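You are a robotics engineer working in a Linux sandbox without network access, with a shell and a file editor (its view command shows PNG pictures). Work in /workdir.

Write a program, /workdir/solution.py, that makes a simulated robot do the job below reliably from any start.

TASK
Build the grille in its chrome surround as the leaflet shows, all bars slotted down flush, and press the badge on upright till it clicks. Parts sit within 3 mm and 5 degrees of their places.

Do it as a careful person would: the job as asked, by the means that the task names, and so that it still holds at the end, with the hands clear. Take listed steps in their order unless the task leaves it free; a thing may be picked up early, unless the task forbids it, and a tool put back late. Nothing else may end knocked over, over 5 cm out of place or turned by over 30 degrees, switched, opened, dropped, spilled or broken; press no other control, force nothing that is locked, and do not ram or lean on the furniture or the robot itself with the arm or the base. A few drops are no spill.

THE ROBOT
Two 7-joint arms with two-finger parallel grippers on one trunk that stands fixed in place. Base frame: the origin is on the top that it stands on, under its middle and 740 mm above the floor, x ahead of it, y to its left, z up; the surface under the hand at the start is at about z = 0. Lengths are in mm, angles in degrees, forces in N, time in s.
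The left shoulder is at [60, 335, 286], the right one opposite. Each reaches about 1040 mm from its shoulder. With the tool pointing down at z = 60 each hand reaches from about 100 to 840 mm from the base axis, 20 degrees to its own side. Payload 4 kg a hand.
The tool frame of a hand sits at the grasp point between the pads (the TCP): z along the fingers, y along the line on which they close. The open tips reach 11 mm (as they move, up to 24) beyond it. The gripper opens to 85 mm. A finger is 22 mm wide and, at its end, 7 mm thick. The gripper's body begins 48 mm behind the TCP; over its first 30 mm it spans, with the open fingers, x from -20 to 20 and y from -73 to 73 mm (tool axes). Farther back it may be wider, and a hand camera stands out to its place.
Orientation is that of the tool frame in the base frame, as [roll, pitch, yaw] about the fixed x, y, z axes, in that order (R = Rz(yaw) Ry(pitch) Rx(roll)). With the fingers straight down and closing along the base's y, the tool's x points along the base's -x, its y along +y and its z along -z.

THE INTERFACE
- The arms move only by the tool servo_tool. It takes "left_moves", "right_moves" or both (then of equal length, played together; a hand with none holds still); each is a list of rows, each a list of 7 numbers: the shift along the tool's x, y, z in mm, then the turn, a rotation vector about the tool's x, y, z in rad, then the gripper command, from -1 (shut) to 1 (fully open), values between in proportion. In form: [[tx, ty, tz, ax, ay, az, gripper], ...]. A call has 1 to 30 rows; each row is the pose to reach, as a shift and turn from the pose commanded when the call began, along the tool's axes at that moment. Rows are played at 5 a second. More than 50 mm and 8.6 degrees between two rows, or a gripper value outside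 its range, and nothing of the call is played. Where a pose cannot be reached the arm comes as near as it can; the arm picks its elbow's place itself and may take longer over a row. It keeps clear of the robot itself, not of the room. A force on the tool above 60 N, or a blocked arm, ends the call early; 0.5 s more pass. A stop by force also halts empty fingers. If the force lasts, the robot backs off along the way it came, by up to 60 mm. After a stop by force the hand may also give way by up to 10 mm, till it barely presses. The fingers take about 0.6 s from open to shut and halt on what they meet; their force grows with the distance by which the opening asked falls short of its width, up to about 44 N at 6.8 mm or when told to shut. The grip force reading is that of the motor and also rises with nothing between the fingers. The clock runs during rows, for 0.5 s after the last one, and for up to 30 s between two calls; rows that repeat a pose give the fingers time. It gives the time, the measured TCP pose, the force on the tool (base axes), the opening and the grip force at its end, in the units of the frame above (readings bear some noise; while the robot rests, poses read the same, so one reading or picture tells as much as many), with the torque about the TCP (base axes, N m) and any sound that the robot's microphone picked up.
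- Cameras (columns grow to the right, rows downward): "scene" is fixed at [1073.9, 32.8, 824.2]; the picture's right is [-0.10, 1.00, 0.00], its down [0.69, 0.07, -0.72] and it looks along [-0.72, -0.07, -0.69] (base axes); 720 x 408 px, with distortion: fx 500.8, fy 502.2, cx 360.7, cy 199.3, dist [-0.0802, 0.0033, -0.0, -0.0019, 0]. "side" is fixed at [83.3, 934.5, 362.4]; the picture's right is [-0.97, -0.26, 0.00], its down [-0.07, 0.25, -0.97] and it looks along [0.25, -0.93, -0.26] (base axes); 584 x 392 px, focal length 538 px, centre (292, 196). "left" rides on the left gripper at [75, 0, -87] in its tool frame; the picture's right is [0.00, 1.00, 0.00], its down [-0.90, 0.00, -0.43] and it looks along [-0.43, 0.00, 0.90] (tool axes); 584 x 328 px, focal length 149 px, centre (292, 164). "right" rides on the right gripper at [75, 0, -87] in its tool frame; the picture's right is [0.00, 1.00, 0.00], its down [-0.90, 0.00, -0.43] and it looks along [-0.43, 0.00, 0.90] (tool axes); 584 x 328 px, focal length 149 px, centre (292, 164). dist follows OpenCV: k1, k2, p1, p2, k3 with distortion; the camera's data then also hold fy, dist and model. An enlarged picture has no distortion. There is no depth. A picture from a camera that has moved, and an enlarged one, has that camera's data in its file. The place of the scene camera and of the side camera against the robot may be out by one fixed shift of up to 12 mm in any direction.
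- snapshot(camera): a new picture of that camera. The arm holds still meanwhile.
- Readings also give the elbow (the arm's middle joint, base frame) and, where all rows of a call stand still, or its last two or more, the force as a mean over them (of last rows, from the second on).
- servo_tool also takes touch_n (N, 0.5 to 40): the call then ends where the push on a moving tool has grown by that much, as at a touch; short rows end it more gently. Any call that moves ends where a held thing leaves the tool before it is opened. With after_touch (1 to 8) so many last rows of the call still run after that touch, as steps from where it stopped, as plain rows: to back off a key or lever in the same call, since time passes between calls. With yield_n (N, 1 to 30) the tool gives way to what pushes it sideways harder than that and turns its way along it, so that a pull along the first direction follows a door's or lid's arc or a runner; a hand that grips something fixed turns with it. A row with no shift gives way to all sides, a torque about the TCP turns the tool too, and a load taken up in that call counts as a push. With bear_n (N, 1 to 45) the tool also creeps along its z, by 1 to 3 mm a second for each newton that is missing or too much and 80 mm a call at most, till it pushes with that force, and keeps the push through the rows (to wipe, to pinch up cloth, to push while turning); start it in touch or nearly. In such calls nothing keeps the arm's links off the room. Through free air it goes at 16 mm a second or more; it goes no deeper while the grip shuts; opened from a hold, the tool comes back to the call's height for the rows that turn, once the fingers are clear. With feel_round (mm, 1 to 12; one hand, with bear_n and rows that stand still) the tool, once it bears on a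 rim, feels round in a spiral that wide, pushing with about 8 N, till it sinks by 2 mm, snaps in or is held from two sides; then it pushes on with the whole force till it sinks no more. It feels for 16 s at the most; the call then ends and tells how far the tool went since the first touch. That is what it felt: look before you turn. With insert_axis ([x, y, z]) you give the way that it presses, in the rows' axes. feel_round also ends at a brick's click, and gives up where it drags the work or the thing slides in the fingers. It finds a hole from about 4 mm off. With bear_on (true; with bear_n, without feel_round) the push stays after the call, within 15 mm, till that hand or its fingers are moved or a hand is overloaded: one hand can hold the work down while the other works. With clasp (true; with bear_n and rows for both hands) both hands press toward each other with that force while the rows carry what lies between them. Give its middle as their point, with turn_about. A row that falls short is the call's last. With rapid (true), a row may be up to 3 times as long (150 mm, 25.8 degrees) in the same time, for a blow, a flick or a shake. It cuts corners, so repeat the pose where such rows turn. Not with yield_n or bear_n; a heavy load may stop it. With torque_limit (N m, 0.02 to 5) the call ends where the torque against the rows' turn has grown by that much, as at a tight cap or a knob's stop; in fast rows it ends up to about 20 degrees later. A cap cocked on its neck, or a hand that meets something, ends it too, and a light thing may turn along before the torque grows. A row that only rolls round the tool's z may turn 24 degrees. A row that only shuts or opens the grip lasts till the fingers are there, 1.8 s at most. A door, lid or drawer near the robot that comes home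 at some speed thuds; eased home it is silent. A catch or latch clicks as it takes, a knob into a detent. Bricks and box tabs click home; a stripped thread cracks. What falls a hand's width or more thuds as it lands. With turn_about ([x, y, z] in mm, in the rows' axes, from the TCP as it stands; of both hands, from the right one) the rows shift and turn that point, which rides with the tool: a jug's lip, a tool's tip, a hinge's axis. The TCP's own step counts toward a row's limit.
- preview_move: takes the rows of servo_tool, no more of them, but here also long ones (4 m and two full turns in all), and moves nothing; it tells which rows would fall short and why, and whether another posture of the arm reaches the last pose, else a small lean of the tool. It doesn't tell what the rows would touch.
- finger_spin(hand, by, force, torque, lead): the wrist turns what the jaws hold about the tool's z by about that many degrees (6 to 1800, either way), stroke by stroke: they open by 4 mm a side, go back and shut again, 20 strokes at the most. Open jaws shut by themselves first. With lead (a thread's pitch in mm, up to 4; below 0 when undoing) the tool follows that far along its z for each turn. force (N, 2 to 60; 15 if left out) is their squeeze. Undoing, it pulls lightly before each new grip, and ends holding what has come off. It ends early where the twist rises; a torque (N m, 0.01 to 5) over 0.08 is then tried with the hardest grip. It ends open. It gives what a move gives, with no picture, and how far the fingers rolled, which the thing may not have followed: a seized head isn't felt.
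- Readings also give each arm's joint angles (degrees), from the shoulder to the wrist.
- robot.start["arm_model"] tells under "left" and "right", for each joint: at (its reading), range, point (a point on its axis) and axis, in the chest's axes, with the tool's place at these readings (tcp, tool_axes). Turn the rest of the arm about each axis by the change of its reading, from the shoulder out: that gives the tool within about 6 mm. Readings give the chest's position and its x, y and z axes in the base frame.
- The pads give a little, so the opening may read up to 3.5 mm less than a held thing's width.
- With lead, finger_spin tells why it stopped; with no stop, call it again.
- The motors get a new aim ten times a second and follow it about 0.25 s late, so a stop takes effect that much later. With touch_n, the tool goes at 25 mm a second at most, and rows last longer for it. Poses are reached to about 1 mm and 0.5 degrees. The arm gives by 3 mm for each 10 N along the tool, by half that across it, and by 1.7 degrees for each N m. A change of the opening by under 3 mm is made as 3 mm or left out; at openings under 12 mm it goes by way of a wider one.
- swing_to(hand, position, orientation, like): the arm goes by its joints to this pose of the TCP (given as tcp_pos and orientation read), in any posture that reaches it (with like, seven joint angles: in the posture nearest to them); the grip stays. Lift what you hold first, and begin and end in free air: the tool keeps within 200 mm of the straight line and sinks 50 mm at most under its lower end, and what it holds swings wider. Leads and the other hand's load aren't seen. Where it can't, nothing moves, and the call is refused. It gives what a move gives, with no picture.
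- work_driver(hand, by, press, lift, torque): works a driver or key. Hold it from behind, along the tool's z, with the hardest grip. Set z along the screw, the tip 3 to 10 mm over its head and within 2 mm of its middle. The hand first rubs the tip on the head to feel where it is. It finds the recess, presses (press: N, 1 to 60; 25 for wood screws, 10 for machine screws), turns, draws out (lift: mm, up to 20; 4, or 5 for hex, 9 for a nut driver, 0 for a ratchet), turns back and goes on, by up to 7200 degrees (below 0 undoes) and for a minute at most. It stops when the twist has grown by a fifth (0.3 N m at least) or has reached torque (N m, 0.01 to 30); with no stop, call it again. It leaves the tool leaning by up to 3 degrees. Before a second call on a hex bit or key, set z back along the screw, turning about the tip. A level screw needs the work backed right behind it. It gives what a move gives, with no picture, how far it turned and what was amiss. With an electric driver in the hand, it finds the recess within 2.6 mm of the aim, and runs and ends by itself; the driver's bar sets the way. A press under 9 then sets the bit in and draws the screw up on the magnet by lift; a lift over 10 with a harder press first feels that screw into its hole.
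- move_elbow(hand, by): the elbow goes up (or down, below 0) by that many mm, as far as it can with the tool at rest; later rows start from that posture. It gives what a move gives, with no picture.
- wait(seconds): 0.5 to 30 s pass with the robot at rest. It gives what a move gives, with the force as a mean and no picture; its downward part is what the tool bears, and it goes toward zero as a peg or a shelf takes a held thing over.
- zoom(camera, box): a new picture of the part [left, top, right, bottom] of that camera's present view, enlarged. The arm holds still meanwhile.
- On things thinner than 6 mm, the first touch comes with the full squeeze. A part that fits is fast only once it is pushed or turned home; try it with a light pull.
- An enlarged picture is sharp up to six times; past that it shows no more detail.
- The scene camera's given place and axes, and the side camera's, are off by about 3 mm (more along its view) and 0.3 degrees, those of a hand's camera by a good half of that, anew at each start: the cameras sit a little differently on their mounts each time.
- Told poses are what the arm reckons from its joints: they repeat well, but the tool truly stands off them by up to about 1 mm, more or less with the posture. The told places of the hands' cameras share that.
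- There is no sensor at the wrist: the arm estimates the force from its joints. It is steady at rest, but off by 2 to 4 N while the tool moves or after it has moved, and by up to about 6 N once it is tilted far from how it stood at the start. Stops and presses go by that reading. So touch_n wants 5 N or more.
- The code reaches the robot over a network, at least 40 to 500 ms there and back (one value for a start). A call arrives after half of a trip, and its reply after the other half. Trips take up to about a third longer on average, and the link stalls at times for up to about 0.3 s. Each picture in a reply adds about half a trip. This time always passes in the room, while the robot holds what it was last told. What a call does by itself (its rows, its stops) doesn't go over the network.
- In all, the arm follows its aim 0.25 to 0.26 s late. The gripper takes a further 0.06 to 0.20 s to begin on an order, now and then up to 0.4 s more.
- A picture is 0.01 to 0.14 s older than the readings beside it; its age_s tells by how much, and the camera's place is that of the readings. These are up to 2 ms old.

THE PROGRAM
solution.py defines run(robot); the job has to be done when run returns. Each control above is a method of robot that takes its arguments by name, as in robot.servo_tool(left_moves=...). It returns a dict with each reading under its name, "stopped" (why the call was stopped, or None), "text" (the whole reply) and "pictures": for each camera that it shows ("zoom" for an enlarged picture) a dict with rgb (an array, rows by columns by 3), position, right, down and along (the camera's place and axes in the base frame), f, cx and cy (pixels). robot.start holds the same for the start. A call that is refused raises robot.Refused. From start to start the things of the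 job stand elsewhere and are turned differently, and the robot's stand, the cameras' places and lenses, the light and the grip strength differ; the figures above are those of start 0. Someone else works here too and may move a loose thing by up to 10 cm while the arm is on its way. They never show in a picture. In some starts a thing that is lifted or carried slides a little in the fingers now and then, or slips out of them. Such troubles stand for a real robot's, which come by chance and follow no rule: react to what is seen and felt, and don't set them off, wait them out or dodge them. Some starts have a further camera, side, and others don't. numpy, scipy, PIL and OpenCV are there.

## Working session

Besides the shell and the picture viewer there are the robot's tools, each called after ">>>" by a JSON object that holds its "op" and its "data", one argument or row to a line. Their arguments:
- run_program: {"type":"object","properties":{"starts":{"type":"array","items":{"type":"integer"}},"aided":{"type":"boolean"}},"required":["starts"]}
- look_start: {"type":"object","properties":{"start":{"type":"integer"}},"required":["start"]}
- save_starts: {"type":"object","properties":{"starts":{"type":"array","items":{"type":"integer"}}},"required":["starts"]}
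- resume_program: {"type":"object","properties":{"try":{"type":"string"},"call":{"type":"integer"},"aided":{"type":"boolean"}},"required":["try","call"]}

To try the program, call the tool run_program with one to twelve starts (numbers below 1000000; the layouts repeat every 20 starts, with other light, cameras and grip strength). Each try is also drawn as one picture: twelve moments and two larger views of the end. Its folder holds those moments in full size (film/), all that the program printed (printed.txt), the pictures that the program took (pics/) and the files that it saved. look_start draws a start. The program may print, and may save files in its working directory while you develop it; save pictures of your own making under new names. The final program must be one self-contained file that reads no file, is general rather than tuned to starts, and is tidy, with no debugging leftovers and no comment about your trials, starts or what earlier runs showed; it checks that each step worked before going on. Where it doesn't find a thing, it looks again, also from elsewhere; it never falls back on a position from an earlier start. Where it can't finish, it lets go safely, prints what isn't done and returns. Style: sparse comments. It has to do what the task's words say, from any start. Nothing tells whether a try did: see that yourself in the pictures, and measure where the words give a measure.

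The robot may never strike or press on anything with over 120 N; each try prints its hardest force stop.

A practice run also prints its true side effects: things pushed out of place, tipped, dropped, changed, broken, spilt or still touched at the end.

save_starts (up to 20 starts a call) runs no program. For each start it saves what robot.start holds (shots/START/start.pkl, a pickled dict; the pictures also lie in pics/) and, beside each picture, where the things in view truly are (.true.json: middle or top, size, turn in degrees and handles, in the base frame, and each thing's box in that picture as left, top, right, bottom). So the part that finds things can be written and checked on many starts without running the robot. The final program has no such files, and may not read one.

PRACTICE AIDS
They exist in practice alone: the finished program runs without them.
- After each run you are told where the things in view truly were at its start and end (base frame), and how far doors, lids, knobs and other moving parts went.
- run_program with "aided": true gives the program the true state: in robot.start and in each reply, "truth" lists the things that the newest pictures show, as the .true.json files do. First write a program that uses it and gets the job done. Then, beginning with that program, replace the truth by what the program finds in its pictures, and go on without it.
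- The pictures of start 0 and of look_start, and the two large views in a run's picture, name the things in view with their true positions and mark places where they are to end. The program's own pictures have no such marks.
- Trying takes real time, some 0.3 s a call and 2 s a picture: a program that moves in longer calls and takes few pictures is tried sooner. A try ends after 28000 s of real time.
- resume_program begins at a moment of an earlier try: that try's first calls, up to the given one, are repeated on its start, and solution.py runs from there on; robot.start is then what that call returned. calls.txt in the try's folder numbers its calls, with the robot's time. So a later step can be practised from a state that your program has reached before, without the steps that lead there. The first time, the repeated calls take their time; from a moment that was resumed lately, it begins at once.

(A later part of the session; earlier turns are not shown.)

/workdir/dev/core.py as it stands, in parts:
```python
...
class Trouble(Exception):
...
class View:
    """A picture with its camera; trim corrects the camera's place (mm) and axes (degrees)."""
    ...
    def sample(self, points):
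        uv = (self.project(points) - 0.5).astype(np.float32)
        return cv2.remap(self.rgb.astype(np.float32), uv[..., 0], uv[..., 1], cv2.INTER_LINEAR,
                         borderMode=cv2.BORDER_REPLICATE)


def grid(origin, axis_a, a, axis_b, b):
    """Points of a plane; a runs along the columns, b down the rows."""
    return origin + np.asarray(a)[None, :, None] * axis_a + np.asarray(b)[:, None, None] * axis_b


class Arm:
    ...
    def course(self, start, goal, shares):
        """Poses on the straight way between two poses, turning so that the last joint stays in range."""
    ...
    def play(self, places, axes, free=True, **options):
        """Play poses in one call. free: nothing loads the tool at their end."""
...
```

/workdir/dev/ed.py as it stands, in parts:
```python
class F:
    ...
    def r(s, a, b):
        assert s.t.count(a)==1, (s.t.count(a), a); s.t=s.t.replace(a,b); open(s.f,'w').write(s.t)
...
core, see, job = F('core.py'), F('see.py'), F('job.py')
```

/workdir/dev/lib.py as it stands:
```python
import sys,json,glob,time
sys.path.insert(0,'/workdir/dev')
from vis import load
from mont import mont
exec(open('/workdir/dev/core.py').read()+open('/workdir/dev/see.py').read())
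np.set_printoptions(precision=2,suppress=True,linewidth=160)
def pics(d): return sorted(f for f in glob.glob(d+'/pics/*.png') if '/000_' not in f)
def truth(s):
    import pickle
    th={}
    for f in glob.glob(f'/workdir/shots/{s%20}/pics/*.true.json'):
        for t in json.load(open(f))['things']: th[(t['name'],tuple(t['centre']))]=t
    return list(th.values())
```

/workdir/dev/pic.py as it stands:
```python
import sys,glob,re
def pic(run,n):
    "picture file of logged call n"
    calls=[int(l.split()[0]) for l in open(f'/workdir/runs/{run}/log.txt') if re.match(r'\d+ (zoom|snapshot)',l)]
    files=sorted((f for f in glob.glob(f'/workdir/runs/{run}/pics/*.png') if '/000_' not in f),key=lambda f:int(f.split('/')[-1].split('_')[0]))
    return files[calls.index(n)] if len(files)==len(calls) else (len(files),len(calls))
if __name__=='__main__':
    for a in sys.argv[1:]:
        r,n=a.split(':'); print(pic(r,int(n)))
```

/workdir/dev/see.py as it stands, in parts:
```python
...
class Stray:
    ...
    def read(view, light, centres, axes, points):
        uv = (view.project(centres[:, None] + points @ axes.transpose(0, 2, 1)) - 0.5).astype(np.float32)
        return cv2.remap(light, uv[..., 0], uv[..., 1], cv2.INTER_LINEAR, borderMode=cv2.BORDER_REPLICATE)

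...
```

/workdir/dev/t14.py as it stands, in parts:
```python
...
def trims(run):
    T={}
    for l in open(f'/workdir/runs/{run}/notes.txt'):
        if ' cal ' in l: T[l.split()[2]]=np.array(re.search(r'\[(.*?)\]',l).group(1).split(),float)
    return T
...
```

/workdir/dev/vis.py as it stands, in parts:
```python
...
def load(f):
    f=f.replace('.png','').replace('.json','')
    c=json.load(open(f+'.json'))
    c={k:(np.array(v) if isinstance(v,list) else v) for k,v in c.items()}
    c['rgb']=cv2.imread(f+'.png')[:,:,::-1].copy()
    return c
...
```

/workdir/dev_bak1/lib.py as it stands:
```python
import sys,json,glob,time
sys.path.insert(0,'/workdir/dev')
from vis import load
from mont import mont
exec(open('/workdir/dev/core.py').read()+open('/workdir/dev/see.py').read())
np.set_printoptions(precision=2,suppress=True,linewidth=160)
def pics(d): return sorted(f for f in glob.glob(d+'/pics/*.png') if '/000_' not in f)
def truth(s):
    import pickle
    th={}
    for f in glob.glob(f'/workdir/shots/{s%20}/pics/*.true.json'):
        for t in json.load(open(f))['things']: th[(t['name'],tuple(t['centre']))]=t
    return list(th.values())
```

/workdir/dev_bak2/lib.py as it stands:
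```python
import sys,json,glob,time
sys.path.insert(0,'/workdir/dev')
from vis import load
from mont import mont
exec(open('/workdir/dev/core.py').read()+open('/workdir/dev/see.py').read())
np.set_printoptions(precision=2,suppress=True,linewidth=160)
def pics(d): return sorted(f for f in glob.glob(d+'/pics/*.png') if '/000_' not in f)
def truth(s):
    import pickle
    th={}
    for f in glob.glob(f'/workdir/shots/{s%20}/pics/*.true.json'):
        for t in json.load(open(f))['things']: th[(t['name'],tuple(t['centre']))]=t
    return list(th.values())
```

```bash
cd /workdir; sed -n 441,860p dev/job.py
```

```text
        """Draw a hemmed-in bar toward where it can be held."""
        along, across = (heading(bearing(stray.axes[:, 0]) + d) for d in (0, 90))
        upper = stray.axes[:, 2] * BAR_HEIGHT / 2 if stray.standing else BAR_THICKNESS / 2 * Z
        lying = stray if not stray.standing else Stray(stray.centre - 0.87 * upper, stray.axes @ turn(X, 90), stray.length)
        shifts = [a * along + b * across for a in (0, -25, 25, -50, 50) for b in (0, -7, 7, -14, 14, -28, 28)][1:]
        options = []
        for shift in shifts:
            s, t, z = ((clutter - lying.centre - shift) @ np.column_stack([along, across, Z])).T
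            rise = z - s * stray.axes[2, 0]
            overlap = np.count_nonzero((np.abs(s) < stray.length / 2) & (np.abs(t) < 10) & (rise > 3))
            merit = self.best_hold(Stray(lying.centre + shift, lying.axes, stray.length), clutter, (0, -12, 12))[0]
            options.append((merit - overlap - np.linalg.norm(shift) / 15, shift))
        shift = max(options, key=lambda option: option[0])[1]
        contacts = [(stray.centre + upper + s * stray.axes[:, 0] + t * across * (not stray.standing), bearing(along) + yaw, abs(s) / 10 + abs(t) / 4)
                    for s, t, yaw in product(np.linspace(-0.4, 0.4, 9) * stray.length, (0, -8, 8), (0, 180))]
        self.bench.drag(contacts, shift, clutter)

    def slanted(self, hold):
        """Axes of a bar that is held across its width, with its top edge leaning toward the other hand."""
        return min((turn(X, 45 * hold.arm.side) @ turn(Z, flip) for flip in (0, 180)), key=lambda axes: (axes @ hold.axes)[2, 2])

    def hand_over(self, hold, length):
        """Both hands lean toward each other, so that the second one gets the bar by its faces."""
        taken, slanted = self.partner(hold, length), self.slanted(hold)
        second = Hold(taken.arm, taken.place, attitude(180 * (slanted[0, 0] > 0)), taken.opening)
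        meetings = (([x, 0, z] - hold.place[0] / 2 * slanted[:, 0], turn(Z, yaw) @ slanted, second)
                    for z, yaw, x in product((130, 190), (0, -15, 15), (380, 420, 340, 460, 300)))
        return self.bench.hand_over(hold, meetings, outline(length), BAR_THICKNESS)

    def stand(self, hold, length, spots):
        poses = ((centre + BAR_HEIGHT / 2 * Z, turn(Z, yaw + d)) for centre, yaw in spots for d in (0, 180))
        poses = (pose for pose in poses if abs(hold.arm.twist(*hold.tool(*pose))) < 110)
        centre, axes = self.bench.set_down(hold, poses, outline(length))
        self.bench.bars.append(Bar(centre + BAR_HEIGHT / 2 * Z, bearing(axes[:, 0]), length))

    def room_for(self, arm, length):
        return self.bench.bare_spots(arm, self.bench.board.point(60, 300 * arm.side, 0), length, 36)

    def recover(self, length, near):
        bench = self.bench
        for _ in range(8):
            stray, view = self.find(length, near)
            near, top = stray.centre, stray.centre + BAR_HEIGHT / 2 * stray.axes[:, 2]
            height = min((BAR_HEIGHT, RACK_TOP, COMB_TOP + BAR_HEIGHT), key=lambda z: abs(z + GLINT - top[2]))
            bar = Bar(at_height(top, height), bearing(stray.axes[:, 0]), length)
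            bench.bars = [other for other in bench.bars if not (stray.standing and bar.is_at(other))]
            clutter = bench.clutter(view, near)
            level = stray.standing and abs(stray.axes[2, 0]) * length < 4 and abs(height + GLINT - top[2]) < 3
            if level and finger_room(*face_hold(None).tool(bar.centre(), turn(Z, bar.yaw)), 22, clutter) > 2:
                bench.bars.append(bar)
                return
            _, hold, room = self.best_hold(stray, clutter)
            note("odd hold", hold and (hold.arm.name, hold.place, hold.axes[0].round(2)), room)
            try:
                if room < 0.5:
                    self.free(stray, clutter)
                    continue
                arm = hold.arm
                spots = self.room_for(arm if stray.standing else bench.other(arm), length)
                bench.ease(arm)
                if not bench.take(hold, stray.centre, stray.axes, *((BAR_THICKNESS, 0.0) if stray.standing else (BAR_HEIGHT, 4.0))):
                    continue
                if (arm.p - hold.tool(stray.centre, stray.axes)[0]) @ arm.R[:, 2] > 3:
                    hold.place = hold.place + 2.5 * hold.axes[:, 2]
                arm.go(arm.aim + (100 - stray.centre[2]) * Z, step=10)
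                self.stand(hold if stray.standing else self.hand_over(hold, length), length, spots)
                return
            except Trouble as trouble:
                near = bench.last_place()
                bench.let_go(trouble)
        raise Trouble(f"a fallen {length} mm bar could not be stood up")


class Grille:
    """Takes the bars to their places."""

    def __init__(self, bench):
        self.bench, self.strays, self.misses = bench, Strays(bench), []

    def seat(self, arm, place):
        _, x, y, yaw = place
        board = self.bench.boards[arm]
        return self.bench.facing(arm, board.point(x, y, FLOOR + BAR_HEIGHT / 2), board.yaw + yaw)

    def choose(self, place):
        """A loose bar for this place and a hold that reaches both."""
        bench = self.bench
        bars = [bar for bar in bench.bars if abs(bar.length - place[0]) < 7 or bar.kind() == place[0]]
        bars.sort(key=lambda bar: (sum(np.linalg.norm(bar.top - top) < 10 for top in self.misses), bar.kind() != place[0],
                                   bar.top[2] == RACK_TOP, bar.top[0] * np.sign(place[2] + 0.5)))
        for bar in bars:
            arms = sorted(bench.arms, key=lambda arm: arm is not bench.nearer_arm(bar.top))
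            for hold in [face_hold(arm, -pitch) for arm in arms for pitch in range(0, 22, 3)]:
                poses = bench.facing(hold.arm, bar.centre(), bar.yaw), self.seat(hold.arm, place)
                if all(hold.arm.reaches(*hold.tool(centre + dz * Z, axes)) for centre, axes in poses for dz in (0, 80)):
                    return bar, hold
        return None, None

    def inspect(self, arm, bar):
        """Measure a loose bar from straight above."""
        axes, long = self.bench.facing(arm, bar.top, bar.yaw)[1], bar.length > 200
        p = at_height(bar.top - axes[:, 0] * (15 if long else -45), 250 if long else 200)
        while not (arm.reaches(p, axes @ DOWN) and self.bench.clearance(p, axes @ DOWN) > 20) and p[2] < HIGH:
            p = p + [8, 0, 8]
        self.bench.travel(arm, p, axes @ DOWN)
        ends, along = bar.ends(20), heading(bar.yaw)
        views = [arm.look([end, end - d * 100 * along]) for end, d in zip(ends, (-1, 1))] if long else [arm.look(ends)]
        return measure_bar(views, bar)

    def pick(self, hold, bar):
        arm = hold.arm
        centre, axes = self.bench.facing(arm, bar.centre(), bar.yaw)
        p, R = hold.tool(centre, axes)
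        arm.open(hold.opening)
        self.bench.travel(arm, p + 45 * Z, R)
        stretch = np.array([0.0, min(bar.length / 2 - 5, 110)])
        view = arm.look(bar.top + np.outer(stretch + [-10, 15], axes[:, 0]))
        miss = np.abs(off_line(view, bar.top, axes[:, 0], *stretch)).max()
        note("hover", round(miss, 2))
        if miss > 1.5:
            return False
        arm.go(p + 24 * Z, R, step=10)
        if arm.feel(p, step=5) or not arm.grasp(BAR_THICKNESS):
            self.bench.back_off(arm, hold.opening)
            return False
        arm.go(p + (CARRY - centre[2]) * Z, R, step=10)
        return True

    def fetch(self, place):
        """Lift a bar of the place's length; None if no such bar stands ready."""
        bench = self.bench
        for attempt in range(4):
            guess, hold = self.choose(place)
            if guess is None:
                if attempt:
                    break
                for arm in sorted(bench.arms, key=lambda arm: arm not in bench.working):
                    bench.survey(arm)
                continue
            bench.bars.remove(guess)
            bench.ease(hold.arm)
            bar = self.inspect(hold.arm, guess)
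            note("bar", place, hold.arm.name, hold.place.round(), bar and (bar.top, round(bar.yaw, 2), round(bar.length, 2)))
            sound = bar is not None and abs(bar.length - 1.3 - bar.kind()) < 2.3
            if sound and bar.kind() != place[0]:
                bench.bars.append(bar)
            elif sound and self.pick(hold, bar):
                return hold
            else:
                self.misses.append(guess.top)
                if guess.top[2] != RACK_TOP:
                    break
                bench.survey(bench.nearer_arm(guess.top))
        return None

    def insert(self, hold, place):
        """Slot the held bar down; if it will not go, stand it on the bench to be taken anew."""
        arm = hold.arm
        centre, axes = self.seat(arm, place)
        p, R = hold.tool(centre, axes)
        self.bench.carry(hold, at_height(centre, CARRY), axes, outline(place[0]))
        for along, across in ((0, 0), (1.5, 0), (-1.5, 0), (0, 1.5), (0, -1.5)):
            aim = p + axes @ [along, across, 0]
            arm.go(aim + 31 * Z, R, step=5)
            if not arm.move(aim + 26 * Z, R, step=2, touch_n=12):
                arm.feel(aim - 5 * Z, force=12)
            if arm.p[2] > p[2] + 4:
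                arm.feel(at_height(arm.aim, p[2] - 5), force=16)
            note("    ", (arm.p - p) @ axes)
            if arm.p[2] < p[2] + 9:
                arm.open(15)
                arm.go(at_height(arm.aim, 115), R, step=15)
                return True
            arm.go(at_height(arm.aim, p[2] + 31), R, step=5)
        arm.go(at_height(arm.aim, 150), R, step=15)
        self.strays.stand(hold, place[0], self.strays.room_for(arm, place[0]))
        return False

    def looks_flush(self, arm, bar):
        """Two slanting views tell how high the bar's top runs, and how far aside."""
        along, across, offsets, slants = heading(bar.yaw), heading(bar.yaw + 90), [], []
        for offset in ([-125, 0, 150], [40, 0, 150]) if bar.length > 200 else ([-50, -100, 110], [-50, 100, 110]):
            view = self.bench.close_view(arm, bar.top + offset, bar.ends(10))
            offsets.append(off_line(view, bar.top + GLINT * Z, along, 12 - bar.length / 2, bar.length / 2 - 12))
            slants.append([1, (bar.top - view.position) @ across / (view.position - bar.top)[2]])
        note("looks", np.isfinite(offsets).all() and np.linalg.solve(slants, offsets).ravel())
        return np.isfinite(offsets).all() and np.abs(np.linalg.solve(slants, offsets)).max() < 2

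    def feels_flush(self, arm, bar):
        """Press the bar down with the shut fingertips; does it end at the right height?"""
        R = self.bench.facing(arm, bar.top, bar.yaw)[1] @ DOWN
        arm.open(0.0)
        for s in (0, -0.33, 0.33):
            p = bar.top + s * bar.length * heading(bar.yaw) + TIP * Z
            self.bench.travel(arm, p + 35 * Z, R)
            arm.feel(p - 8 * Z, force=12)
            height = arm.p[2] - p[2]
            note("feels", height)
            self.bench.back_off(arm)
            if abs(height) > 2.2:
                return False
        return True

    def sits(self, place, near):
        """Is the bar that was let go near here down in its place?"""
        arm = self.bench.working[0] if self.bench.working else self.bench.right
        centre, axes = self.seat(arm, place)
        bar = Bar(centre + BAR_HEIGHT / 2 * Z, bearing(axes[:, 0]), place[0])
        if np.linalg.norm((near - centre)[:2]) < 30 and (self.looks_flush(arm, bar) or self.feels_flush(arm, bar)):
            self.bench.seated.append(bar)
            return True
        return False

    def fit(self, place):
        bench, loose = self.bench, None
        for _ in range(10):
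            bench.snags = []
            try:
                if loose is None:
                    hold = self.fetch(place)
                    if hold is None or self.insert(hold, place):
                        loose = bench.last_place()
                elif self.sits(place, loose):
                    return
                else:
                    self.strays.recover(place[0], loose)
                    loose = None
            except Trouble as trouble:
                loose = bench.last_place() if loose is None else loose
                bench.let_go(trouble)
        raise Trouble(f"a {place[0]} mm bar would not go in")


class Emblem:
    """Finds the badge, levels it if it lies tipped, and presses it on."""
    STUD = np.array([[0, 0, -Badge.HEIGHT]])

    def __init__(self, bench):
        self.bench = bench

    def measure(self, arm, spot):
        views = [self.bench.close_view(arm, spot + offset, spot + 45 * CORNERS)
                 for offset in ([-110, -80, 115], [-110, 80, 115], [-75, 0, 115])][::-1]
        spots = [find_red(view, spot[2])[:1] for view in views]
        views, spots = [view for view, found in zip(views, spots) if found], sum(spots, [])
        if len(views) < 2:
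            return None
        guess = triangulate(views, spots)
        badge = fit_badge(views, guess) or fit_body(views, guess)
        note("badge", badge and (badge.centre, round(badge.tilt, 1), round(badge.peaks, 1), round(bearing(badge.normal))), true_badge(arm.robot))
        return badge and (arm, badge.at_rest(views[0]), views[0])

    def find(self, near):
        bench = self.bench
        stations = [bench.board.point(x, y, 0) for x in (110, -60) for y in (-1, -280, 280)]
        for station in stations if near is None else [near - 55 * X] + stations:
            view = bench.overview(bench.nearer_arm(station), max(station[0], 280), station[1])
            for spot in find_red(view):
                found = not bench.hidden(view, spot) and self.measure(bench.nearer_arm(spot), spot)
                if found:
                    return found
        raise Trouble("the badge was not found")

    def socket(self, arm):
        """Face centre and axes of the badge when it is on."""
        board = self.bench.boards[arm]
        return board.point(*SOCKET) + Badge.THICKNESS * Z, turn(Z, board.yaw)

    def rest(self, hold):
        """Height and axes in which the held badge can be set down: on its stud, or tipped if it is held too aslant."""
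        skew = np.degrees(np.arccos(np.clip(-hold.axes[2, 2], -1, 1)))
        tilt, z = Badge.RESTS[int(skew > 35)]
        return z * Z, between(hold.axes[:, 2], -Z, tilt / max(skew, 1))

    def best_hold(self, badge, clutter):
        """The best hold across the rim, and whether the badge can go straight on with it."""
        bench, options = self.bench, []
        disc = badge.turned_over() if badge.face_down else badge
        slope = turn(Z, bearing(disc.normal)) @ turn(Y, disc.tilt)
        clutter = clutter[np.linalg.norm(clutter - disc.centre, axis=1) < 100]
        for spin, skew, depth in product(range(0, 360, 10), range(-90, 91, 10), (12.5, 10.0, 7.5)):
            R = slope @ attitude(spin, skew)
            p = disc.centre - 7.5 * disc.normal + R[:, 2] * (depth - 7.5 - tip(2 * Badge.RADIUS))
            lean, lowest = np.degrees(np.arccos(np.clip(-R[2, 2], -1, 1))), p[2] - np.abs(R[2]) @ [11, 28, tip(45)]
            room = finger_room(p, R, 45, clutter) if lean < 52 and lowest > 1 else 0
            for arm in bench.arms:
                hold = Hold(arm, (p - badge.centre) @ badge.axes, badge.axes.T @ R, 45.0)
                if room > 0 and bench.roomy(arm, p, R) and (badge.face_down or is_aloft(*hold.tool(*self.rest(hold)))):
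                    final = hold.tool(*self.socket(arm))
                    direct = bool(not badge.face_down and skew == 0 and depth > 9 and bench.roomy(arm, *final))
                    strain = max(abs(arm.twist(*pose)) for pose in ((p, R), final)[:1 + direct])
                    cost = (skew ** 2 + lean ** 2) / 300 + 20 * abs(R[2, 1]) + strain / 50 + 2 * (arm is not bench.nearer_arm(p))
                    options.append((3 * min(room, 5) + 6 * direct + depth - cost, hold, direct))
        return max(options, key=lambda option: option[0])[1:] if options else (None, False)

    def free(self, badge, clutter):
        """Draw a hemmed-in badge away from its neighbours; a sloping face can only be drawn uphill."""
        middle = badge.centre - 7.5 * badge.normal
        shifts = [25 * heading(yaw) for yaw in range(0, 360, 15) if badge.tilt > 60 or heading(yaw) @ badge.normal < 0.15]
        shift = max(shifts, key=lambda d: sum(np.linalg.norm((clutter - middle - k * d)[:, :2], axis=1).min() for k in (0.5, 1)))
        self.bench.drag([(middle + 10 * Z, yaw, 0) for yaw in range(0, 360, 30)], shift, clutter)

    def in_hand(self, hold):
        """The hold as the hand's camera sees it."""
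        centre, axes = hold.thing()
        badge = fit_badge([hold.arm.look(centre + 25 * CORNERS)], centre, [axes[:, 2]])
        note("held", badge and ((badge.centre - centre) @ hold.arm.R, np.degrees(Rotation.from_matrix(badge.axes @ axes.T).as_rotvec()) @ hold.arm.R))
        return hold.as_seen(badge.centre, badge.axes) if badge else hold

    def turn_over(self, hold):
        """The hands point at each other, and the second one takes the badge from its face's side, fingers crosswise."""
        bench, giver = self.bench, hold.arm
        across = unit(np.cross(Z, hold.axes[:, 1]))
        meetings = []
        for x, roll in product(bench.board.centre[0] + np.array([130, 90, 50]), (45, -45)):
            axes = turn(X, -90 * giver.side) @ attitude(180 - roll * giver.side) @ hold.axes.T
            grip = max((attitude(bearing(across) + side) for side in (-90, 90)), key=lambda grip: (axes @ grip)[0, 0])
            meetings.append((np.array([x, 0, 150]), axes, Hold(bench.other(giver), (tip(2 * Badge.RADIUS) - 11.5) * Z, grip, 45.0)))
        return bench.hand_over(hold, meetings, self.STUD, 2 * Badge.RADIUS)

    def level(self, hold, spots):
        hold = self.in_hand(hold)
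        lift, axes = self.rest(hold)
        poses = ((centre + lift, turn(Z, yaw - yaw_of(axes @ hold.axes)) @ axes) for centre, _ in spots for yaw in (180, 135, -135, 90, -90))
        return self.bench.set_down(hold, (pose for pose in poses if abs(hold.arm.twist(*hold.tool(*pose))) < 120), self.STUD)[0]

    def insert(self, hold):
        """Set the stud into the socket and press until it clicks."""
        arm = hold.arm
        centre, axes = self.socket(arm)
        self.bench.carry(hold, centre + 30 * Z, axes, self.STUD)
        for _ in range(3):
            p, R = self.in_hand(hold).tool(centre, axes)
            arm.go(p + 16 * Z, R, step=5)
            if arm.feel(p + 3 * Z, step=1, force=7) and arm.p[2] > p[2] + 5:
                arm.bear(10, feel_round=4)
            note("stud", arm.p - p)
            if arm.p[2] < p[2] + 5:
                for force in (15, 27, 40):
                    if "snap" not in arm.heard:
                        arm.feel(at_height(arm.aim, p[2] - 26), step=1.2, force=force)
                        note("press", force, arm.p - p, arm.heard)
                arm.move(at_height(arm.aim, arm.p[2]), step=5, free=False)
                return self.bench.back_off(arm, 50)
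            arm.go(p + 30 * Z, R, step=5)
        raise Trouble("the badge's stud did not find the socket")

    def thumb(self, arm):
        """Press on the face with the shut fingertips."""
        p = self.socket(arm)[0] + TIP * Z
        arm.open(0.0)
        self.bench.travel(arm, p + 30 * Z)
        arm.feel(p - 8 * Z, step=1.5)
        arm.bear(45)
        if "snap" not in arm.heard:
            arm.move(arm.aim - 5 * Z, step=1, free=False)
        note("thumb", arm.p - p, arm.force, arm.heard)
        arm.move(p + 50 * Z, step=5)

    def bring(self, badge, view):
        """Take the badge a step nearer to sitting in the socket; gives where it should be then."""
        bench, clutter = self.bench, self.bench.clutter(view, badge.centre)
        hold, direct = self.best_hold(badge, clutter)
        note("hold", hold and (hold.arm.name, hold.place, (badge.axes @ hold.axes)[2], round(yaw_of(badge.axes @ hold.axes)), direct))
        if hold is None:
            self.free(badge, clutter)
            return badge.centre
        arm = hold.arm
        if badge.face_down:
            spots = bench.bare_spots(bench.other(arm), bench.board.point(150, -150 * arm.side, 0), 0, 50)
        else:
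            spots = [] if direct else bench.bare_spots(arm, badge.centre, 0, 50)
        bench.ease(arm)
        if not bench.take(hold, badge.centre, badge.axes, 2 * Badge.RADIUS):
            return badge.centre
        arm.go(arm.aim + (95 - badge.centre[2]) * Z, step=10)
        if direct:
            self.insert(hold)
            return self.socket(arm)[0]
        return self.level(self.turn_over(hold) if badge.face_down else hold, spots)

    def fit(self):
        bench, near = self.bench, None
        bench.snags = []
        for arm in bench.arms:
            arm.heard = ""
        for _ in range(14):
            try:
                arm, badge, view = self.find(near)
                near, (centre, axes) = badge.centre, self.socket(arm)
                in_socket = np.linalg.norm(near - centre) < 4
                upright = badge.tilt < 5 and abs(wrap(badge.peaks - bearing(axes[:, 0]))) < 3.5
                if in_socket and any("snap" in arm.heard for arm in bench.arms):
                    if upright:
                        return
                    break
                if in_socket and upright:
                    self.thumb(arm)
                else:
                    near = self.bring(badge, view)
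            except Trouble as trouble:
                near = bench.last_place()
                bench.let_go(trouble)
        raise Trouble("the badge would not go on upright")


def run(robot):
    bench = Bench(robot)
    try:
        bench.prepare()
        grille = Grille(bench)
        for place in PLACES:
            grille.fit(place)
        Emblem(bench).fit()
        print("Done: all bars are down and the badge has clicked on.")
    except (Trouble, robot.Refused) as trouble:
        bench.let_go(trouble)
        print(f"Not done: {len(bench.seated)} of {len(PLACES)} bars are in, and the badge is not rightly on.")
    for arm in bench.working:
        arm.move(at_height(arm.aim, max(arm.aim[2], HIGH)))
```

```bash
cd /workdir; cat dev/debug.py dev/build.sh dev/sum.sh dev/n.sh dev/ed.py; ls runs | tail -12; head -20 runs/023_start29/log.txt | cut -c1-260
```

```text
import pickle as _pk
class _Log:
    def __init__(s, robot):
        s._r = robot; s.start = robot.start; s.Refused = robot.Refused; s.n = 0; s.truth = robot.start.get('truth')
        s.f = open('log.txt', 'w')
    def __getattr__(s, name):
        fn = getattr(s._r, name)
        def call(**kw):
            r = fn(**kw); s.n += 1
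            if name in ('zoom', 'snapshot'):
                s.truth = r.get('truth')
                s.f.write('%d %s %s\n' % (s.n, name, kw['camera']))
                if s.truth: s.f.write('    T ' + '; '.join('%s %s L%d y%d t%d' % (t['name'].replace('grille ', '')[:5], t['centre'], t['size'][0], t['yaw'], t['tilt']) for t in (s.truth['things'] if isinstance(s.truth, dict) else s.truth) if t['centre'][2] > 34 or t['tilt'] and 'leaf' not in t['name']) + '\n')
            elif 'clock' in r:
                h = kw.get('hand') or ('left' if 'left_moves' in kw else 'right')
                o = {k: v for k, v in kw.items() if not k.endswith('moves')}
                extra = [l for l in r['text'].split('\n') if not l.startswith(('left', 'right', 'chest', 'clock'))]
                s.f.write('%d %s %.1f %s p%s o%s F%s w%s g%s j%s %s %s %s\n' % (s.n, name[:5], r['clock'], h[0], r[h+'_tcp_pos'], r[h+'_orientation'], r[h+'_contact_force'], r[h+'_grip_width'], r[h+'_finger_force'], [round(j) for j in r[h+'_joint angles']], o or '', r['stopped'] or '', extra or ''))
            s.f.flush()
            return r
        return call
_run = run
_L = [None]
def note(*a):
    with open('notes.txt', 'a') as f: print('#%d' % _L[0].n, *a, file=f)
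def _things(robot):
    T = robot.truth or []
    return T['things'] if isinstance(T, dict) else T
def true_badge(robot):
    return [(t['centre'], t['yaw'] + 90, t['tilt']) for t in _things(robot) if 'badge' in t['name'] and t['size'][0] < 40]
def true_bars(robot, L):
    return [(t['centre'], t['yaw'], t['tilt']) for t in _things(robot) if 'bar' in t['name'] and t['size'][0] == L]
def run(robot):
    np.set_printoptions(precision=2, suppress=True, linewidth=160)
    _L[0] = _Log(robot)
    _run(_L[0])
cd /workdir; cat dev/core.py dev/see.py dev/job.py $1 dev/debug.py > solution.py; python3 -m pyflakes solution.py 2>/dev/null; python3 -c "import ast;ast.parse(open('solution.py').read())"
cd /workdir; r=$1; shift
for s in "$@"; do f=runs/${r}_start$s; echo "== $s $(grep -c . $f/notes.txt) $(grep -c 'passed its limit' $f/log.txt) $(grep -o 'leant[^]]*' $f/log.txt | head -1)"
grep -v -E "cal |survey|leaflet|hover (0|1\.[0-4])| bar .*array|looks \[|^#[0-9]+ +\[|press|held|reach \[ ?-?0|stud|set down True" $f/notes.txt | sed 's/array//g; s/np.float64//g; s/  */ /g; s/\.0\b//g' | grep -v -E "${X:-zzz}" | cut -c1-${W:-130}; done
cd /workdir; r=$1; shift; for s in "$@"; do echo "== $s"; grep -v -E "${X:-cal |survey|leaflet}" runs/${r}_start$s/notes.txt | sed 's/array//g; s/np.float64//g; s/  */ /g; s/\.0\b//g' | cut -c1-${W:-190}; done
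class F:
    def __init__(s, f): s.f='/workdir/dev/'+f; s.t=open(s.f).read()
    def r(s, a, b):
        assert s.t.count(a)==1, (s.t.count(a), a); s.t=s.t.replace(a,b); open(s.f,'w').write(s.t)
    def between(s, a, b, new):
        assert s.t.count(a)==1, (s.t.count(a), a); i=s.t.index(a); j=s.t.index(b,i+1); s.t=s.t[:i]+new+s.t[j:]; open(s.f,'w').write(s.t)
core, see, job = F('core.py'), F('see.py'), F('job.py')
021_start9
022_start17
022_start29
022_start6
023_start20
023_start21
023_start22
023_start24
023_start25
023_start27
023_start28
023_start29
1 servo 1.6 l p[457.4, 48.2, 364.8] o[-180.0, 0.0, -179.9] F[0.3, 0.0, -0.1] w85.2 g0.0 j[30, 25, -9, 65, 4, 91, 142]   
2 servo 3.3 r p[472.9, -338.3, 325.4] o[-180.0, 0.1, 179.9] F[-0.7, 0.0, 0.6] w85.2 g0.0 j[-47, 33, -78, 85, 32, 88, 150]   
3 servo 6.7 l p[416.6, 297.4, 364.7] o[180.0, -0.3, -84.8] F[-0.4, -0.6, 1.4] w85.2 g0.0 j[14, 6, 11, 90, -1, 84, 81]   
4 servo 10.2 l p[380.7, 519.9, 364.9] o[179.9, 0.0, -0.3] F[-0.8, -0.3, 0.6] w85.2 g0.1 j[-5, 8, 31, 88, -4, 85, 36]   
5 servo 11.8 l p[380.0, 520.3, 324.8] o[179.9, 0.0, -0.3] F[-0.2, 0.3, -1.0] w85.2 g0.1 j[-5, 9, 31, 94, -5, 78, 37]   
6 swing 14.1 l p[380.1, 520.7, 364.9] o[180.0, -0.1, -0.3] F[-0.4, 0.1, 0.3] w85.2 g0.1 j[-30, 8, 1, 87, 0, 85, 32] {'hand': 'left', 'position': [380.0, 520.0, 365.0], 'orientation': [180.0, 0.0, -1.2722218725854067e-14], 'like': [-30.28223697635933, 7.5053430
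7 servo 17.6 r p[424.2, -434.6, 324.8] o[180.0, 0.0, 84.9] F[-0.2, 0.8, 0.9] w85.2 g0.1 j[-58, 17, -55, 91, 14, 80, 86]   
```

```bash
cd /workdir/dev; python3 - <<'E'
from ed import *
core.r('''        shares = np.cumsum(speeds) / speeds.sum()
        for part in np.array_split(shares, int(np.ceil(max(len(shares) / 30, swing / 120)))):
            stopped = self.play(*self.course(*ends, part), **options)
''','''        places, axes = self.course(*ends, np.cumsum(speeds) / speeds.sum())
        for part in np.array_split(np.arange(len(places)), int(np.ceil(max(len(places) / 30, swing / 120)))):
            stopped = self.play(places[part], axes[part], **options)
''')
core.r('''        self.read(self.robot.servo_tool(**{self.name + "_moves": rows.tolist()}, **options))
''','''        try:
            self.read(self.robot.servo_tool(**{self.name + "_moves": rows.tolist()}, **options))
        except self.robot.Refused as refusal:
            raise Trouble(f"a move was refused ({refusal})")
''')
E
cd ..; X="cal |survey|leaflet" sh dev/n.sh 023 24 | sed -n 17,36p | cut -c1-150; grep -E "^(17[0-9]|18[0-9]) " runs/023_start24/log.txt | cut -c1-200 | sed 's/j\[[^]]*\]//'
```

```text
#152 looks [-0.19 0.23 -0.22 0.06]
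#158 bar (157, 0, 22, 0) left [-5. 0. 20.] (([256.66, 333.05, 32. ]), 26.8, (158.27))
#163 hover 0.11
#172 [0.46 0.64 6.44]
#179 looks [-0.39 -0.55 1.1 13.52]
#183 feels 8
#198 stray True [256.65 -62.31 29.01] -82 [-0.01 -0. 1. ] 0.34 [([335, 21, 35], 0, 5), ([489, 378, 20], -29, 0)]
#208 stray True [452.91 322.49 21.4 ] -29 [ 0. -0. 1.] 0 [([335, 21, 35], 0, 5), ([489, 378, 20], -29, 0)]
#220 stray True [230.95 394.19 20.81] 27 [-0. -0. 1.] 0 [([335, 21, 35], 0, 5), ([489, 378, 20], -29, 0)]
#235 stray True [256.52 59.53 28.68] 82 [ 0. -0. 1.] 0.35 [([335, 21, 35], 0, 5), ([489, 378, 20], -29, 0)]
#241 stray False [440.24 356.08 -20.88] -29 [-0.01 1. 0. ] 0 [([335, 21, 35], 0, 5), ([489, 378, 20], -29, 0)]
#247 stray True [452.56 322.55 21.45] -29 [-0. -0. 1.] 0 [([335, 21, 35], 0, 5), ([489, 378, 20], -29, 0)]
#262 stray False [391.27 43. -11.1 ] -90 [-0.02 1. 0. ] 0 [([335, 21, 35], 0, 5), ([489, 378, 20], -29, 0)]
#272 stray False [391.35 -55.05 -11.55] 90 [-0.02 -1. 0. ] 0 [([335, 21, 35], 0, 5), ([489, 378, 20], -29, 0)]
#282 stray False [390.98 -0.65 -13.35] -90 [0.04 1. 0. ] 0 [([335, 21, 35], 0, 5), ([489, 378, 20], -29, 0)]
#296 stray False [391.04 -47.21 -12.5 ] 90 [-0.01 -1. 0. ] 0 [([335, 21, 35], 0, 5), ([489, 378, 20], -29, 0)]
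#302 stray False [389.13 -77.89 -17.71] 77 [ 0.12 -0.78 -0.62] 0 [([335, 21, 35], 0, 5), ([489, 378, 20], -29, 0)]
#313 stray False [407.7 91.16 29.92] -82 [-0.03 0.79 -0.61] 0 [([335, 21, 35], 0, 5), ([489, 378, 20], -29, 0)]
#323 stray True [388.86 64.98 28.52] 90 [-0.01 -0. 1. ] 0 [([335, 21, 35], 0, 5), ([489, 378, 20], -29, 0)]
#329 stray True [411.26 77.02 28.98] -78 [ 0. -0. 1.] 0.43 [([335, 21, 35], 0, 5), ([489, 378, 20], -29, 0)]
170 servo 302.1 l p[340.3, 20.9, 73.1] o[-179.7, 12.1, -0.1] F[-0.4, -0.1, 0.0] w2.8 g42.4  {'touch_n': 12}  
171 servo 305.1 l p[340.1, 21.4, 59.6] o[179.8, 12.0, -0.2] F[-0.9, 0.0, 0.1] w2.8 g41.6  {'touch_n': 12} stopped in row 12 (left hand): the force on the tool changed by
172 servo 307.3 l p[339.6, 20.9, 54.2] o[179.7, 11.7, -0.1] F[-1.0, -0.8, -0.3] w2.8 g42.2  {'touch_n': 16} stopped in row 8 (left hand): the force on the tool changed b
173 servo 308.5 l p[339.6, 20.9, 54.0] o[180.0, 12.1, -0.1] F[-0.4, -0.8, -0.2] w14.7 g0.1    
174 servo 310.9 l p[340.0, 21.1, 115.3] o[180.0, 12.1, -0.1] F[-2.0, -0.6, -1.0] w14.7 g0.0    
175 servo 312.4 l p[339.7, 21.1, 149.3] o[180.0, 12.1, -0.1] F[-0.8, -0.2, -1.7] w14.7 g0.0    
176 servo 314.4 l p[284.3, -78.0, 150.1] o[179.7, 0.1, 0.1] F[-0.6, 1.1, -1.2] w14.7 g0.2    
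177 zoom left
178 servo 316.9 l p[285.3, 121.8, 150.0] o[179.9, -0.3, 0.1] F[-0.3, 0.3, -0.6] w14.7 g0.1    
179 zoom left
180 servo 318.3 l p[285.3, 121.6, 149.9] o[179.9, -0.2, 0.1] F[-0.4, -0.1, -0.6] w0.0 g37.4    
181 servo 320.3 l p[335.0, 21.3, 149.7] o[179.9, -0.2, 0.0] F[-1.4, 1.2, -0.3] w0.0 g37.2    
182 servo 322.1 l p[335.3, 21.7, 99.0] o[-179.9, -0.1, 0.1] F[-1.1, 0.2, 0.3] w0.0 g38.1    
183 servo 326.3 l p[335.1, 21.4, 72.0] o[-179.9, -0.1, 0.1] F[-2.1, 0.2, 2.5] w0.0 g37.3  {'touch_n': 12} stopped in row 18 (left hand): the force on the tool changed by 
184 servo 328.7 l p[335.0, 21.3, 121.3] o[-179.9, -0.1, 0.1] F[-0.6, 0.2, -1.4] w0.0 g37.5    
185 servo 331.2 l p[335.5, 21.7, 325.2] o[180.0, 0.0, 0.0] F[-1.3, -0.9, -0.8] w0.0 g37.8    
186 servo 332.8 l p[320.2, 21.3, 325.2] o[180.0, 0.0, 0.0] F[0.0, 0.4, 0.0] w0.0 g37.8    
187 zoom left
188 servo 337.9 l p[380.8, 520.7, 325.1] o[180.0, -0.2, 0.0] F[-0.3, -0.7, -0.8] w0.0 g37.7    
189 swing 340.1 l p[380.3, 520.2, 365.0] o[179.8, 0.0, 0.0] F[0.2, 1.2, -1.0] w0.0 g37.5  {'hand': 'left', 'position': [380.0, 520.0, 365.0], 'orientation': [180.0, 0.0, -1.
```

```bash
cd /workdir; cat dev/t14.py | head -50; grep -E "^(16[0-9]|17[0-2]) " runs/023_start24/log.txt | cut -c1-170 | sed 's/j\[[^]]*\]//'; X="zzz" sh dev/n.sh 023 24 | sed -n 2,19p | cut -c1-150; sed -n 1,40p dev/see.py
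```

```text
from lib import *
from pic import pic
import re
def trims(run):
    T={}
    for l in open(f'/workdir/runs/{run}/notes.txt'):
        if ' cal ' in l: T[l.split()[2]]=np.array(re.search(r'\[(.*?)\]',l).group(1).split(),float)
    return T
if __name__=='__main__':
  ims=[]
  for run,arm,ns in (('012_start0','left',(63,65,67)),('012_start0','left',(89,91,93)),('012_start1','left',(64,66,68)),('012_start3','right',(64,66,68))):
    vs=[View(load(pic(run,n)),trims(run)[arm]) for n in ns]
    g=triangulate(vs,[find_red(v)[0] for v in vs]); b=fit_badge(vs,g)
    print(g,b.centre,b.tilt,b.peaks)
    sp=np.arange(-19,19,0.1)
    for v in vs:
        im=v.sample(grid(b.centre,b.axes[:,0],sp,b.axes[:,1],sp)).astype(np.uint8)[...,::-1].copy()
        f=(badge_face(sp)>0.45).astype(np.uint8); cv2.drawContours(im,cv2.findContours(f,cv2.RETR_LIST,cv2.CHAIN_APPROX_NONE)[0],-1,(255,0,0),1)
        ims.append(im)
  cv2.imwrite('/tmp/a.png',mont(ims[:3]+ims[6:9],3))
160 servo 283.9 l p[224.9, 311.9, 325.5] o[179.9, 0.0, 26.9] F[-1.0, -0.3, -0.4] w22.1 g0.0    
161 servo 285.7 l p[261.7, 335.2, 325.0] o[179.8, 12.0, 26.7] F[-1.1, -1.0, -0.4] w22.1 g0.0    
162 servo 288.4 l p[260.4, 335.1, 85.0] o[179.9, 12.0, 26.8] F[-1.2, -0.5, 0.4] w22.1 g0.0    
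163 zoom left
164 servo 290.6 l p[260.7, 335.2, 63.9] o[179.9, 12.0, 26.8] F[-0.7, 0.0, 0.3] w22.1 g0.1    
165 servo 292.2 l p[261.3, 335.7, 39.8] o[179.9, 12.0, 26.8] F[-0.5, -1.1, 0.2] w22.1 g0.0  {'touch_n': 10.0}  
166 servo 293.6 l p[261.4, 335.7, 39.6] o[179.9, 12.0, 26.8] F[-0.3, -1.2, 0.3] w2.8 g41.7    
167 servo 295.9 l p[261.3, 335.5, 87.5] o[179.9, 12.0, 26.8] F[-0.6, 0.1, -1.1] w2.8 g42.0    
168 servo 300.0 l p[339.1, 21.5, 87.3] o[-179.8, 12.1, -0.1] F[-1.1, 0.5, -1.0] w2.8 g42.2    
169 servo 300.9 l p[339.9, 21.2, 78.9] o[-179.8, 12.1, -0.1] F[-1.0, -0.1, 0.9] w2.8 g41.9    
170 servo 302.1 l p[340.3, 20.9, 73.1] o[-179.7, 12.1, -0.1] F[-0.4, -0.1, 0.0] w2.8 g42.4  {'touch_n': 12}  
171 servo 305.1 l p[340.1, 21.4, 59.6] o[179.8, 12.0, -0.2] F[-0.9, 0.0, 0.1] w2.8 g41.6  {'touch_n': 12} stopped in row 12 (left hand): th
172 servo 307.3 l p[339.6, 20.9, 54.2] o[179.7, 11.7, -0.1] F[-1.0, -0.8, -0.3] w2.8 g42.2  {'touch_n': 16} stopped in row 8 (left hand): t
#13 leaflet (([559.9 , -18.34, 0. ]), 1.598537092675968)
#30 cal right 10 [ 1.18 1.51 -3.27 -0.01 -0.02 0. ] [334.9 0.2 0. ] -0.01 0.19
#35 survey right [(286, 289, [367, -329]), (131, 124, [571, -157]), (386, 388, [380, -360]), (386, 389, [405, -421]), (286, 290, [393, -390])]
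#53 cal left 10 [ 1.76 0.51 -3.23 0.14 -0.26 0.09] [335.06 -0.46 0. ] -0.01 0.36
#58 survey left [(157, 160, [257, 333]), (157, 160, [488, 378]), (149, 151, [455, 321]), (149, 151, [227, 392]), (131, 134, [504, 407]), (131, 134, [2
#63 bar (386, -18, 0, 90) right [ 0. 0. 18.] (([ 379.9 , -360.11, 32. ]), 22.22, (387.45))
#67 hover 0.4
#75 [ 0.2 -0.5 0.4]
#82 looks [ 0.44 0.61 -0.27 -0.38]
#86 bar (386, 18, 0, 90) right [ 0. 0. 18.] (([ 404.77, -420.95, 32. ]), 22.23, (387.96))
#90 hover 0.11
#99 [-0.21 0.2 -0.1 ]
#106 looks [-0.33 0.27 -0.37 0. ]
#110 bar (286, -54, 0, 90) right [ 0. 0. 18.] (([ 367.03, -329.47, 32. ]), 22.18, (287.71))
#114 hover 0.04
#122 [-0.99 0.1 0.2 ]
#129 looks [-0.12 0.07 0.32 0.16]
#133 bar (286, 54, 0, 90) right [ 0. 0. 18.] (([ 391.99, -390.57, 32. ]), 22.25, (287.5))


# The kit. The board's frame has x toward the badge's socket and y along the long bars.
BAR_HEIGHT = 24.0
BAR_THICKNESS = 3.0
RACK_TOP = 32.0
COMB_TOP = 18.0
FLOOR = 16.0
GLINT = 1.7  # a bar's bright top shows this much above its edge
SCREW_TOP = 15.0
BOARD = np.array([107.0, 223.0])
OVAL = (80.0, 200.0)
SCREWS = np.array([[-1, -1], [-1, 1], [1, -1], [1, 1]]) * [96.0, 213.0]
SOCKET = (96.0, 0.0, 49.5)
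# Length, x, y and yaw of each bar, in the leaflet's order.
PLACES = ([(length, x, 0, 90) for length, x in ((386, -18), (386, 18), (286, -54), (286, 54))]
          + [(length, 0, y * side, 0) for length, y in ((157, 22), (149, 66), (131, 110), (99, 154)) for side in (1, -1)])
LENGTHS = np.array([99, 131, 149, 157, 286, 386])


class Plan:
    """A view redrawn from above on the level plane z; columns run along x, rows along y."""

    def __init__(self, view, z, centre, half, pitch):
        half = np.broadcast_to(half, 2)
        self.xs = centre[0] + np.arange(-half[0], half[0], pitch)
        self.ys = centre[1] + np.arange(-half[1], half[1], pitch)
        self.z, self.pitch = z, pitch
        self.points = grid(z * Z, X, self.xs, Y, self.ys)
        self.seen = view.shows(self.points)
        self.rgb = view.sample(self.points)

    def point(self, column, row):
        return np.array([self.xs[0] + column * self.pitch, self.ys[0] + row * self.pitch, self.z])

    def balanced(self):
        """Colours in units of the bench's grey."""
        rgb = self.rgb[self.seen][::7]
        grey = rgb[np.ptp(rgb, axis=1) < 0.3 * rgb.max(1)]
        grey = grey[grey.sum(1) <= np.percentile(grey.sum(1), 70)] if len(grey) > 50 else rgb
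```

```bash
cd /workdir/dev; python3 - <<'E'
from t14 import *
ims=[load(pic('023_start24',n))['rgb'][...,::-1] for n in (177,179)]
cv2.imwrite('/tmp/a.png',np.hstack(ims)); print(ims[0].shape)
E
cd ..; X="zzz" sh dev/n.sh 023 24 | sed -n 20,22p | cut -c1-150;  grep -h -E "^#[0-9]+ +\[" runs/02[1-3]_start*/notes.txt | awk '{gsub(/[][]/,""); print int($4+0.5+100)-100}' | sort -n | uniq -c | tr '\n' ';'
```

```text
(328, 584, 3)
#137 hover 0.2
#145 [-0.52 0. 2.2 ]
#152 looks [-0.19 0.23 -0.22 0.06]
     73 0;      5 1;      4 2;      1 4;      1 6;      1 12;
```

View /tmp/a.png

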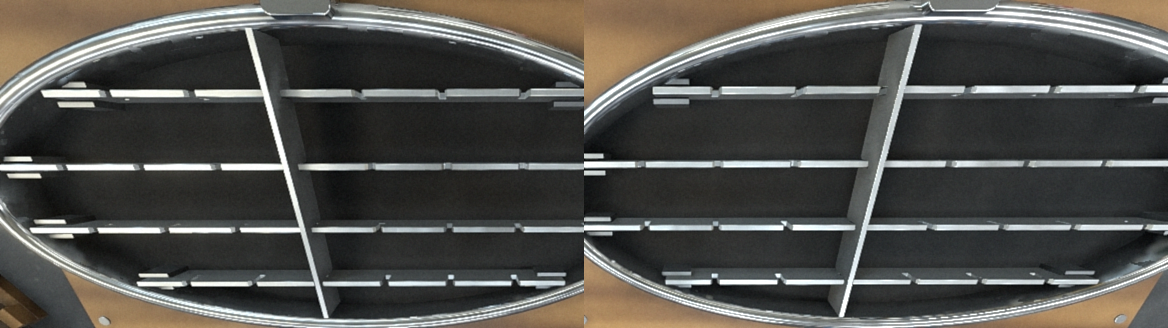

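```bash
cd /workdir/dev; python3 - <<'E'
from t14 import *
T=trims('023_start24')['left']
ims=[]
for n in (177,179):
    v=View(load(pic('023_start24',n)),T)
    ys=np.arange(-160,160,0.25); rows=[]
    for x in (54,18,-18,-54):
        im=v.sample(grid(np.array([335.06+x,-0.46,40.5]),Y,ys,X,np.arange(-5,5,0.25))).astype(np.uint8)[...,::-1].copy()
        for y in (22,66,110,154):
            for s in (1,-1):
                c=int((s*y+160)*4); im[:6,c]=(0,0,255); im[-6:,c]=(0,0,255)
        rows.append(im)
    ims.append(np.vstack(rows))
cv2.imwrite('/tmp/a.png',np.vstack(ims))
E
```

```text
(no output)
```

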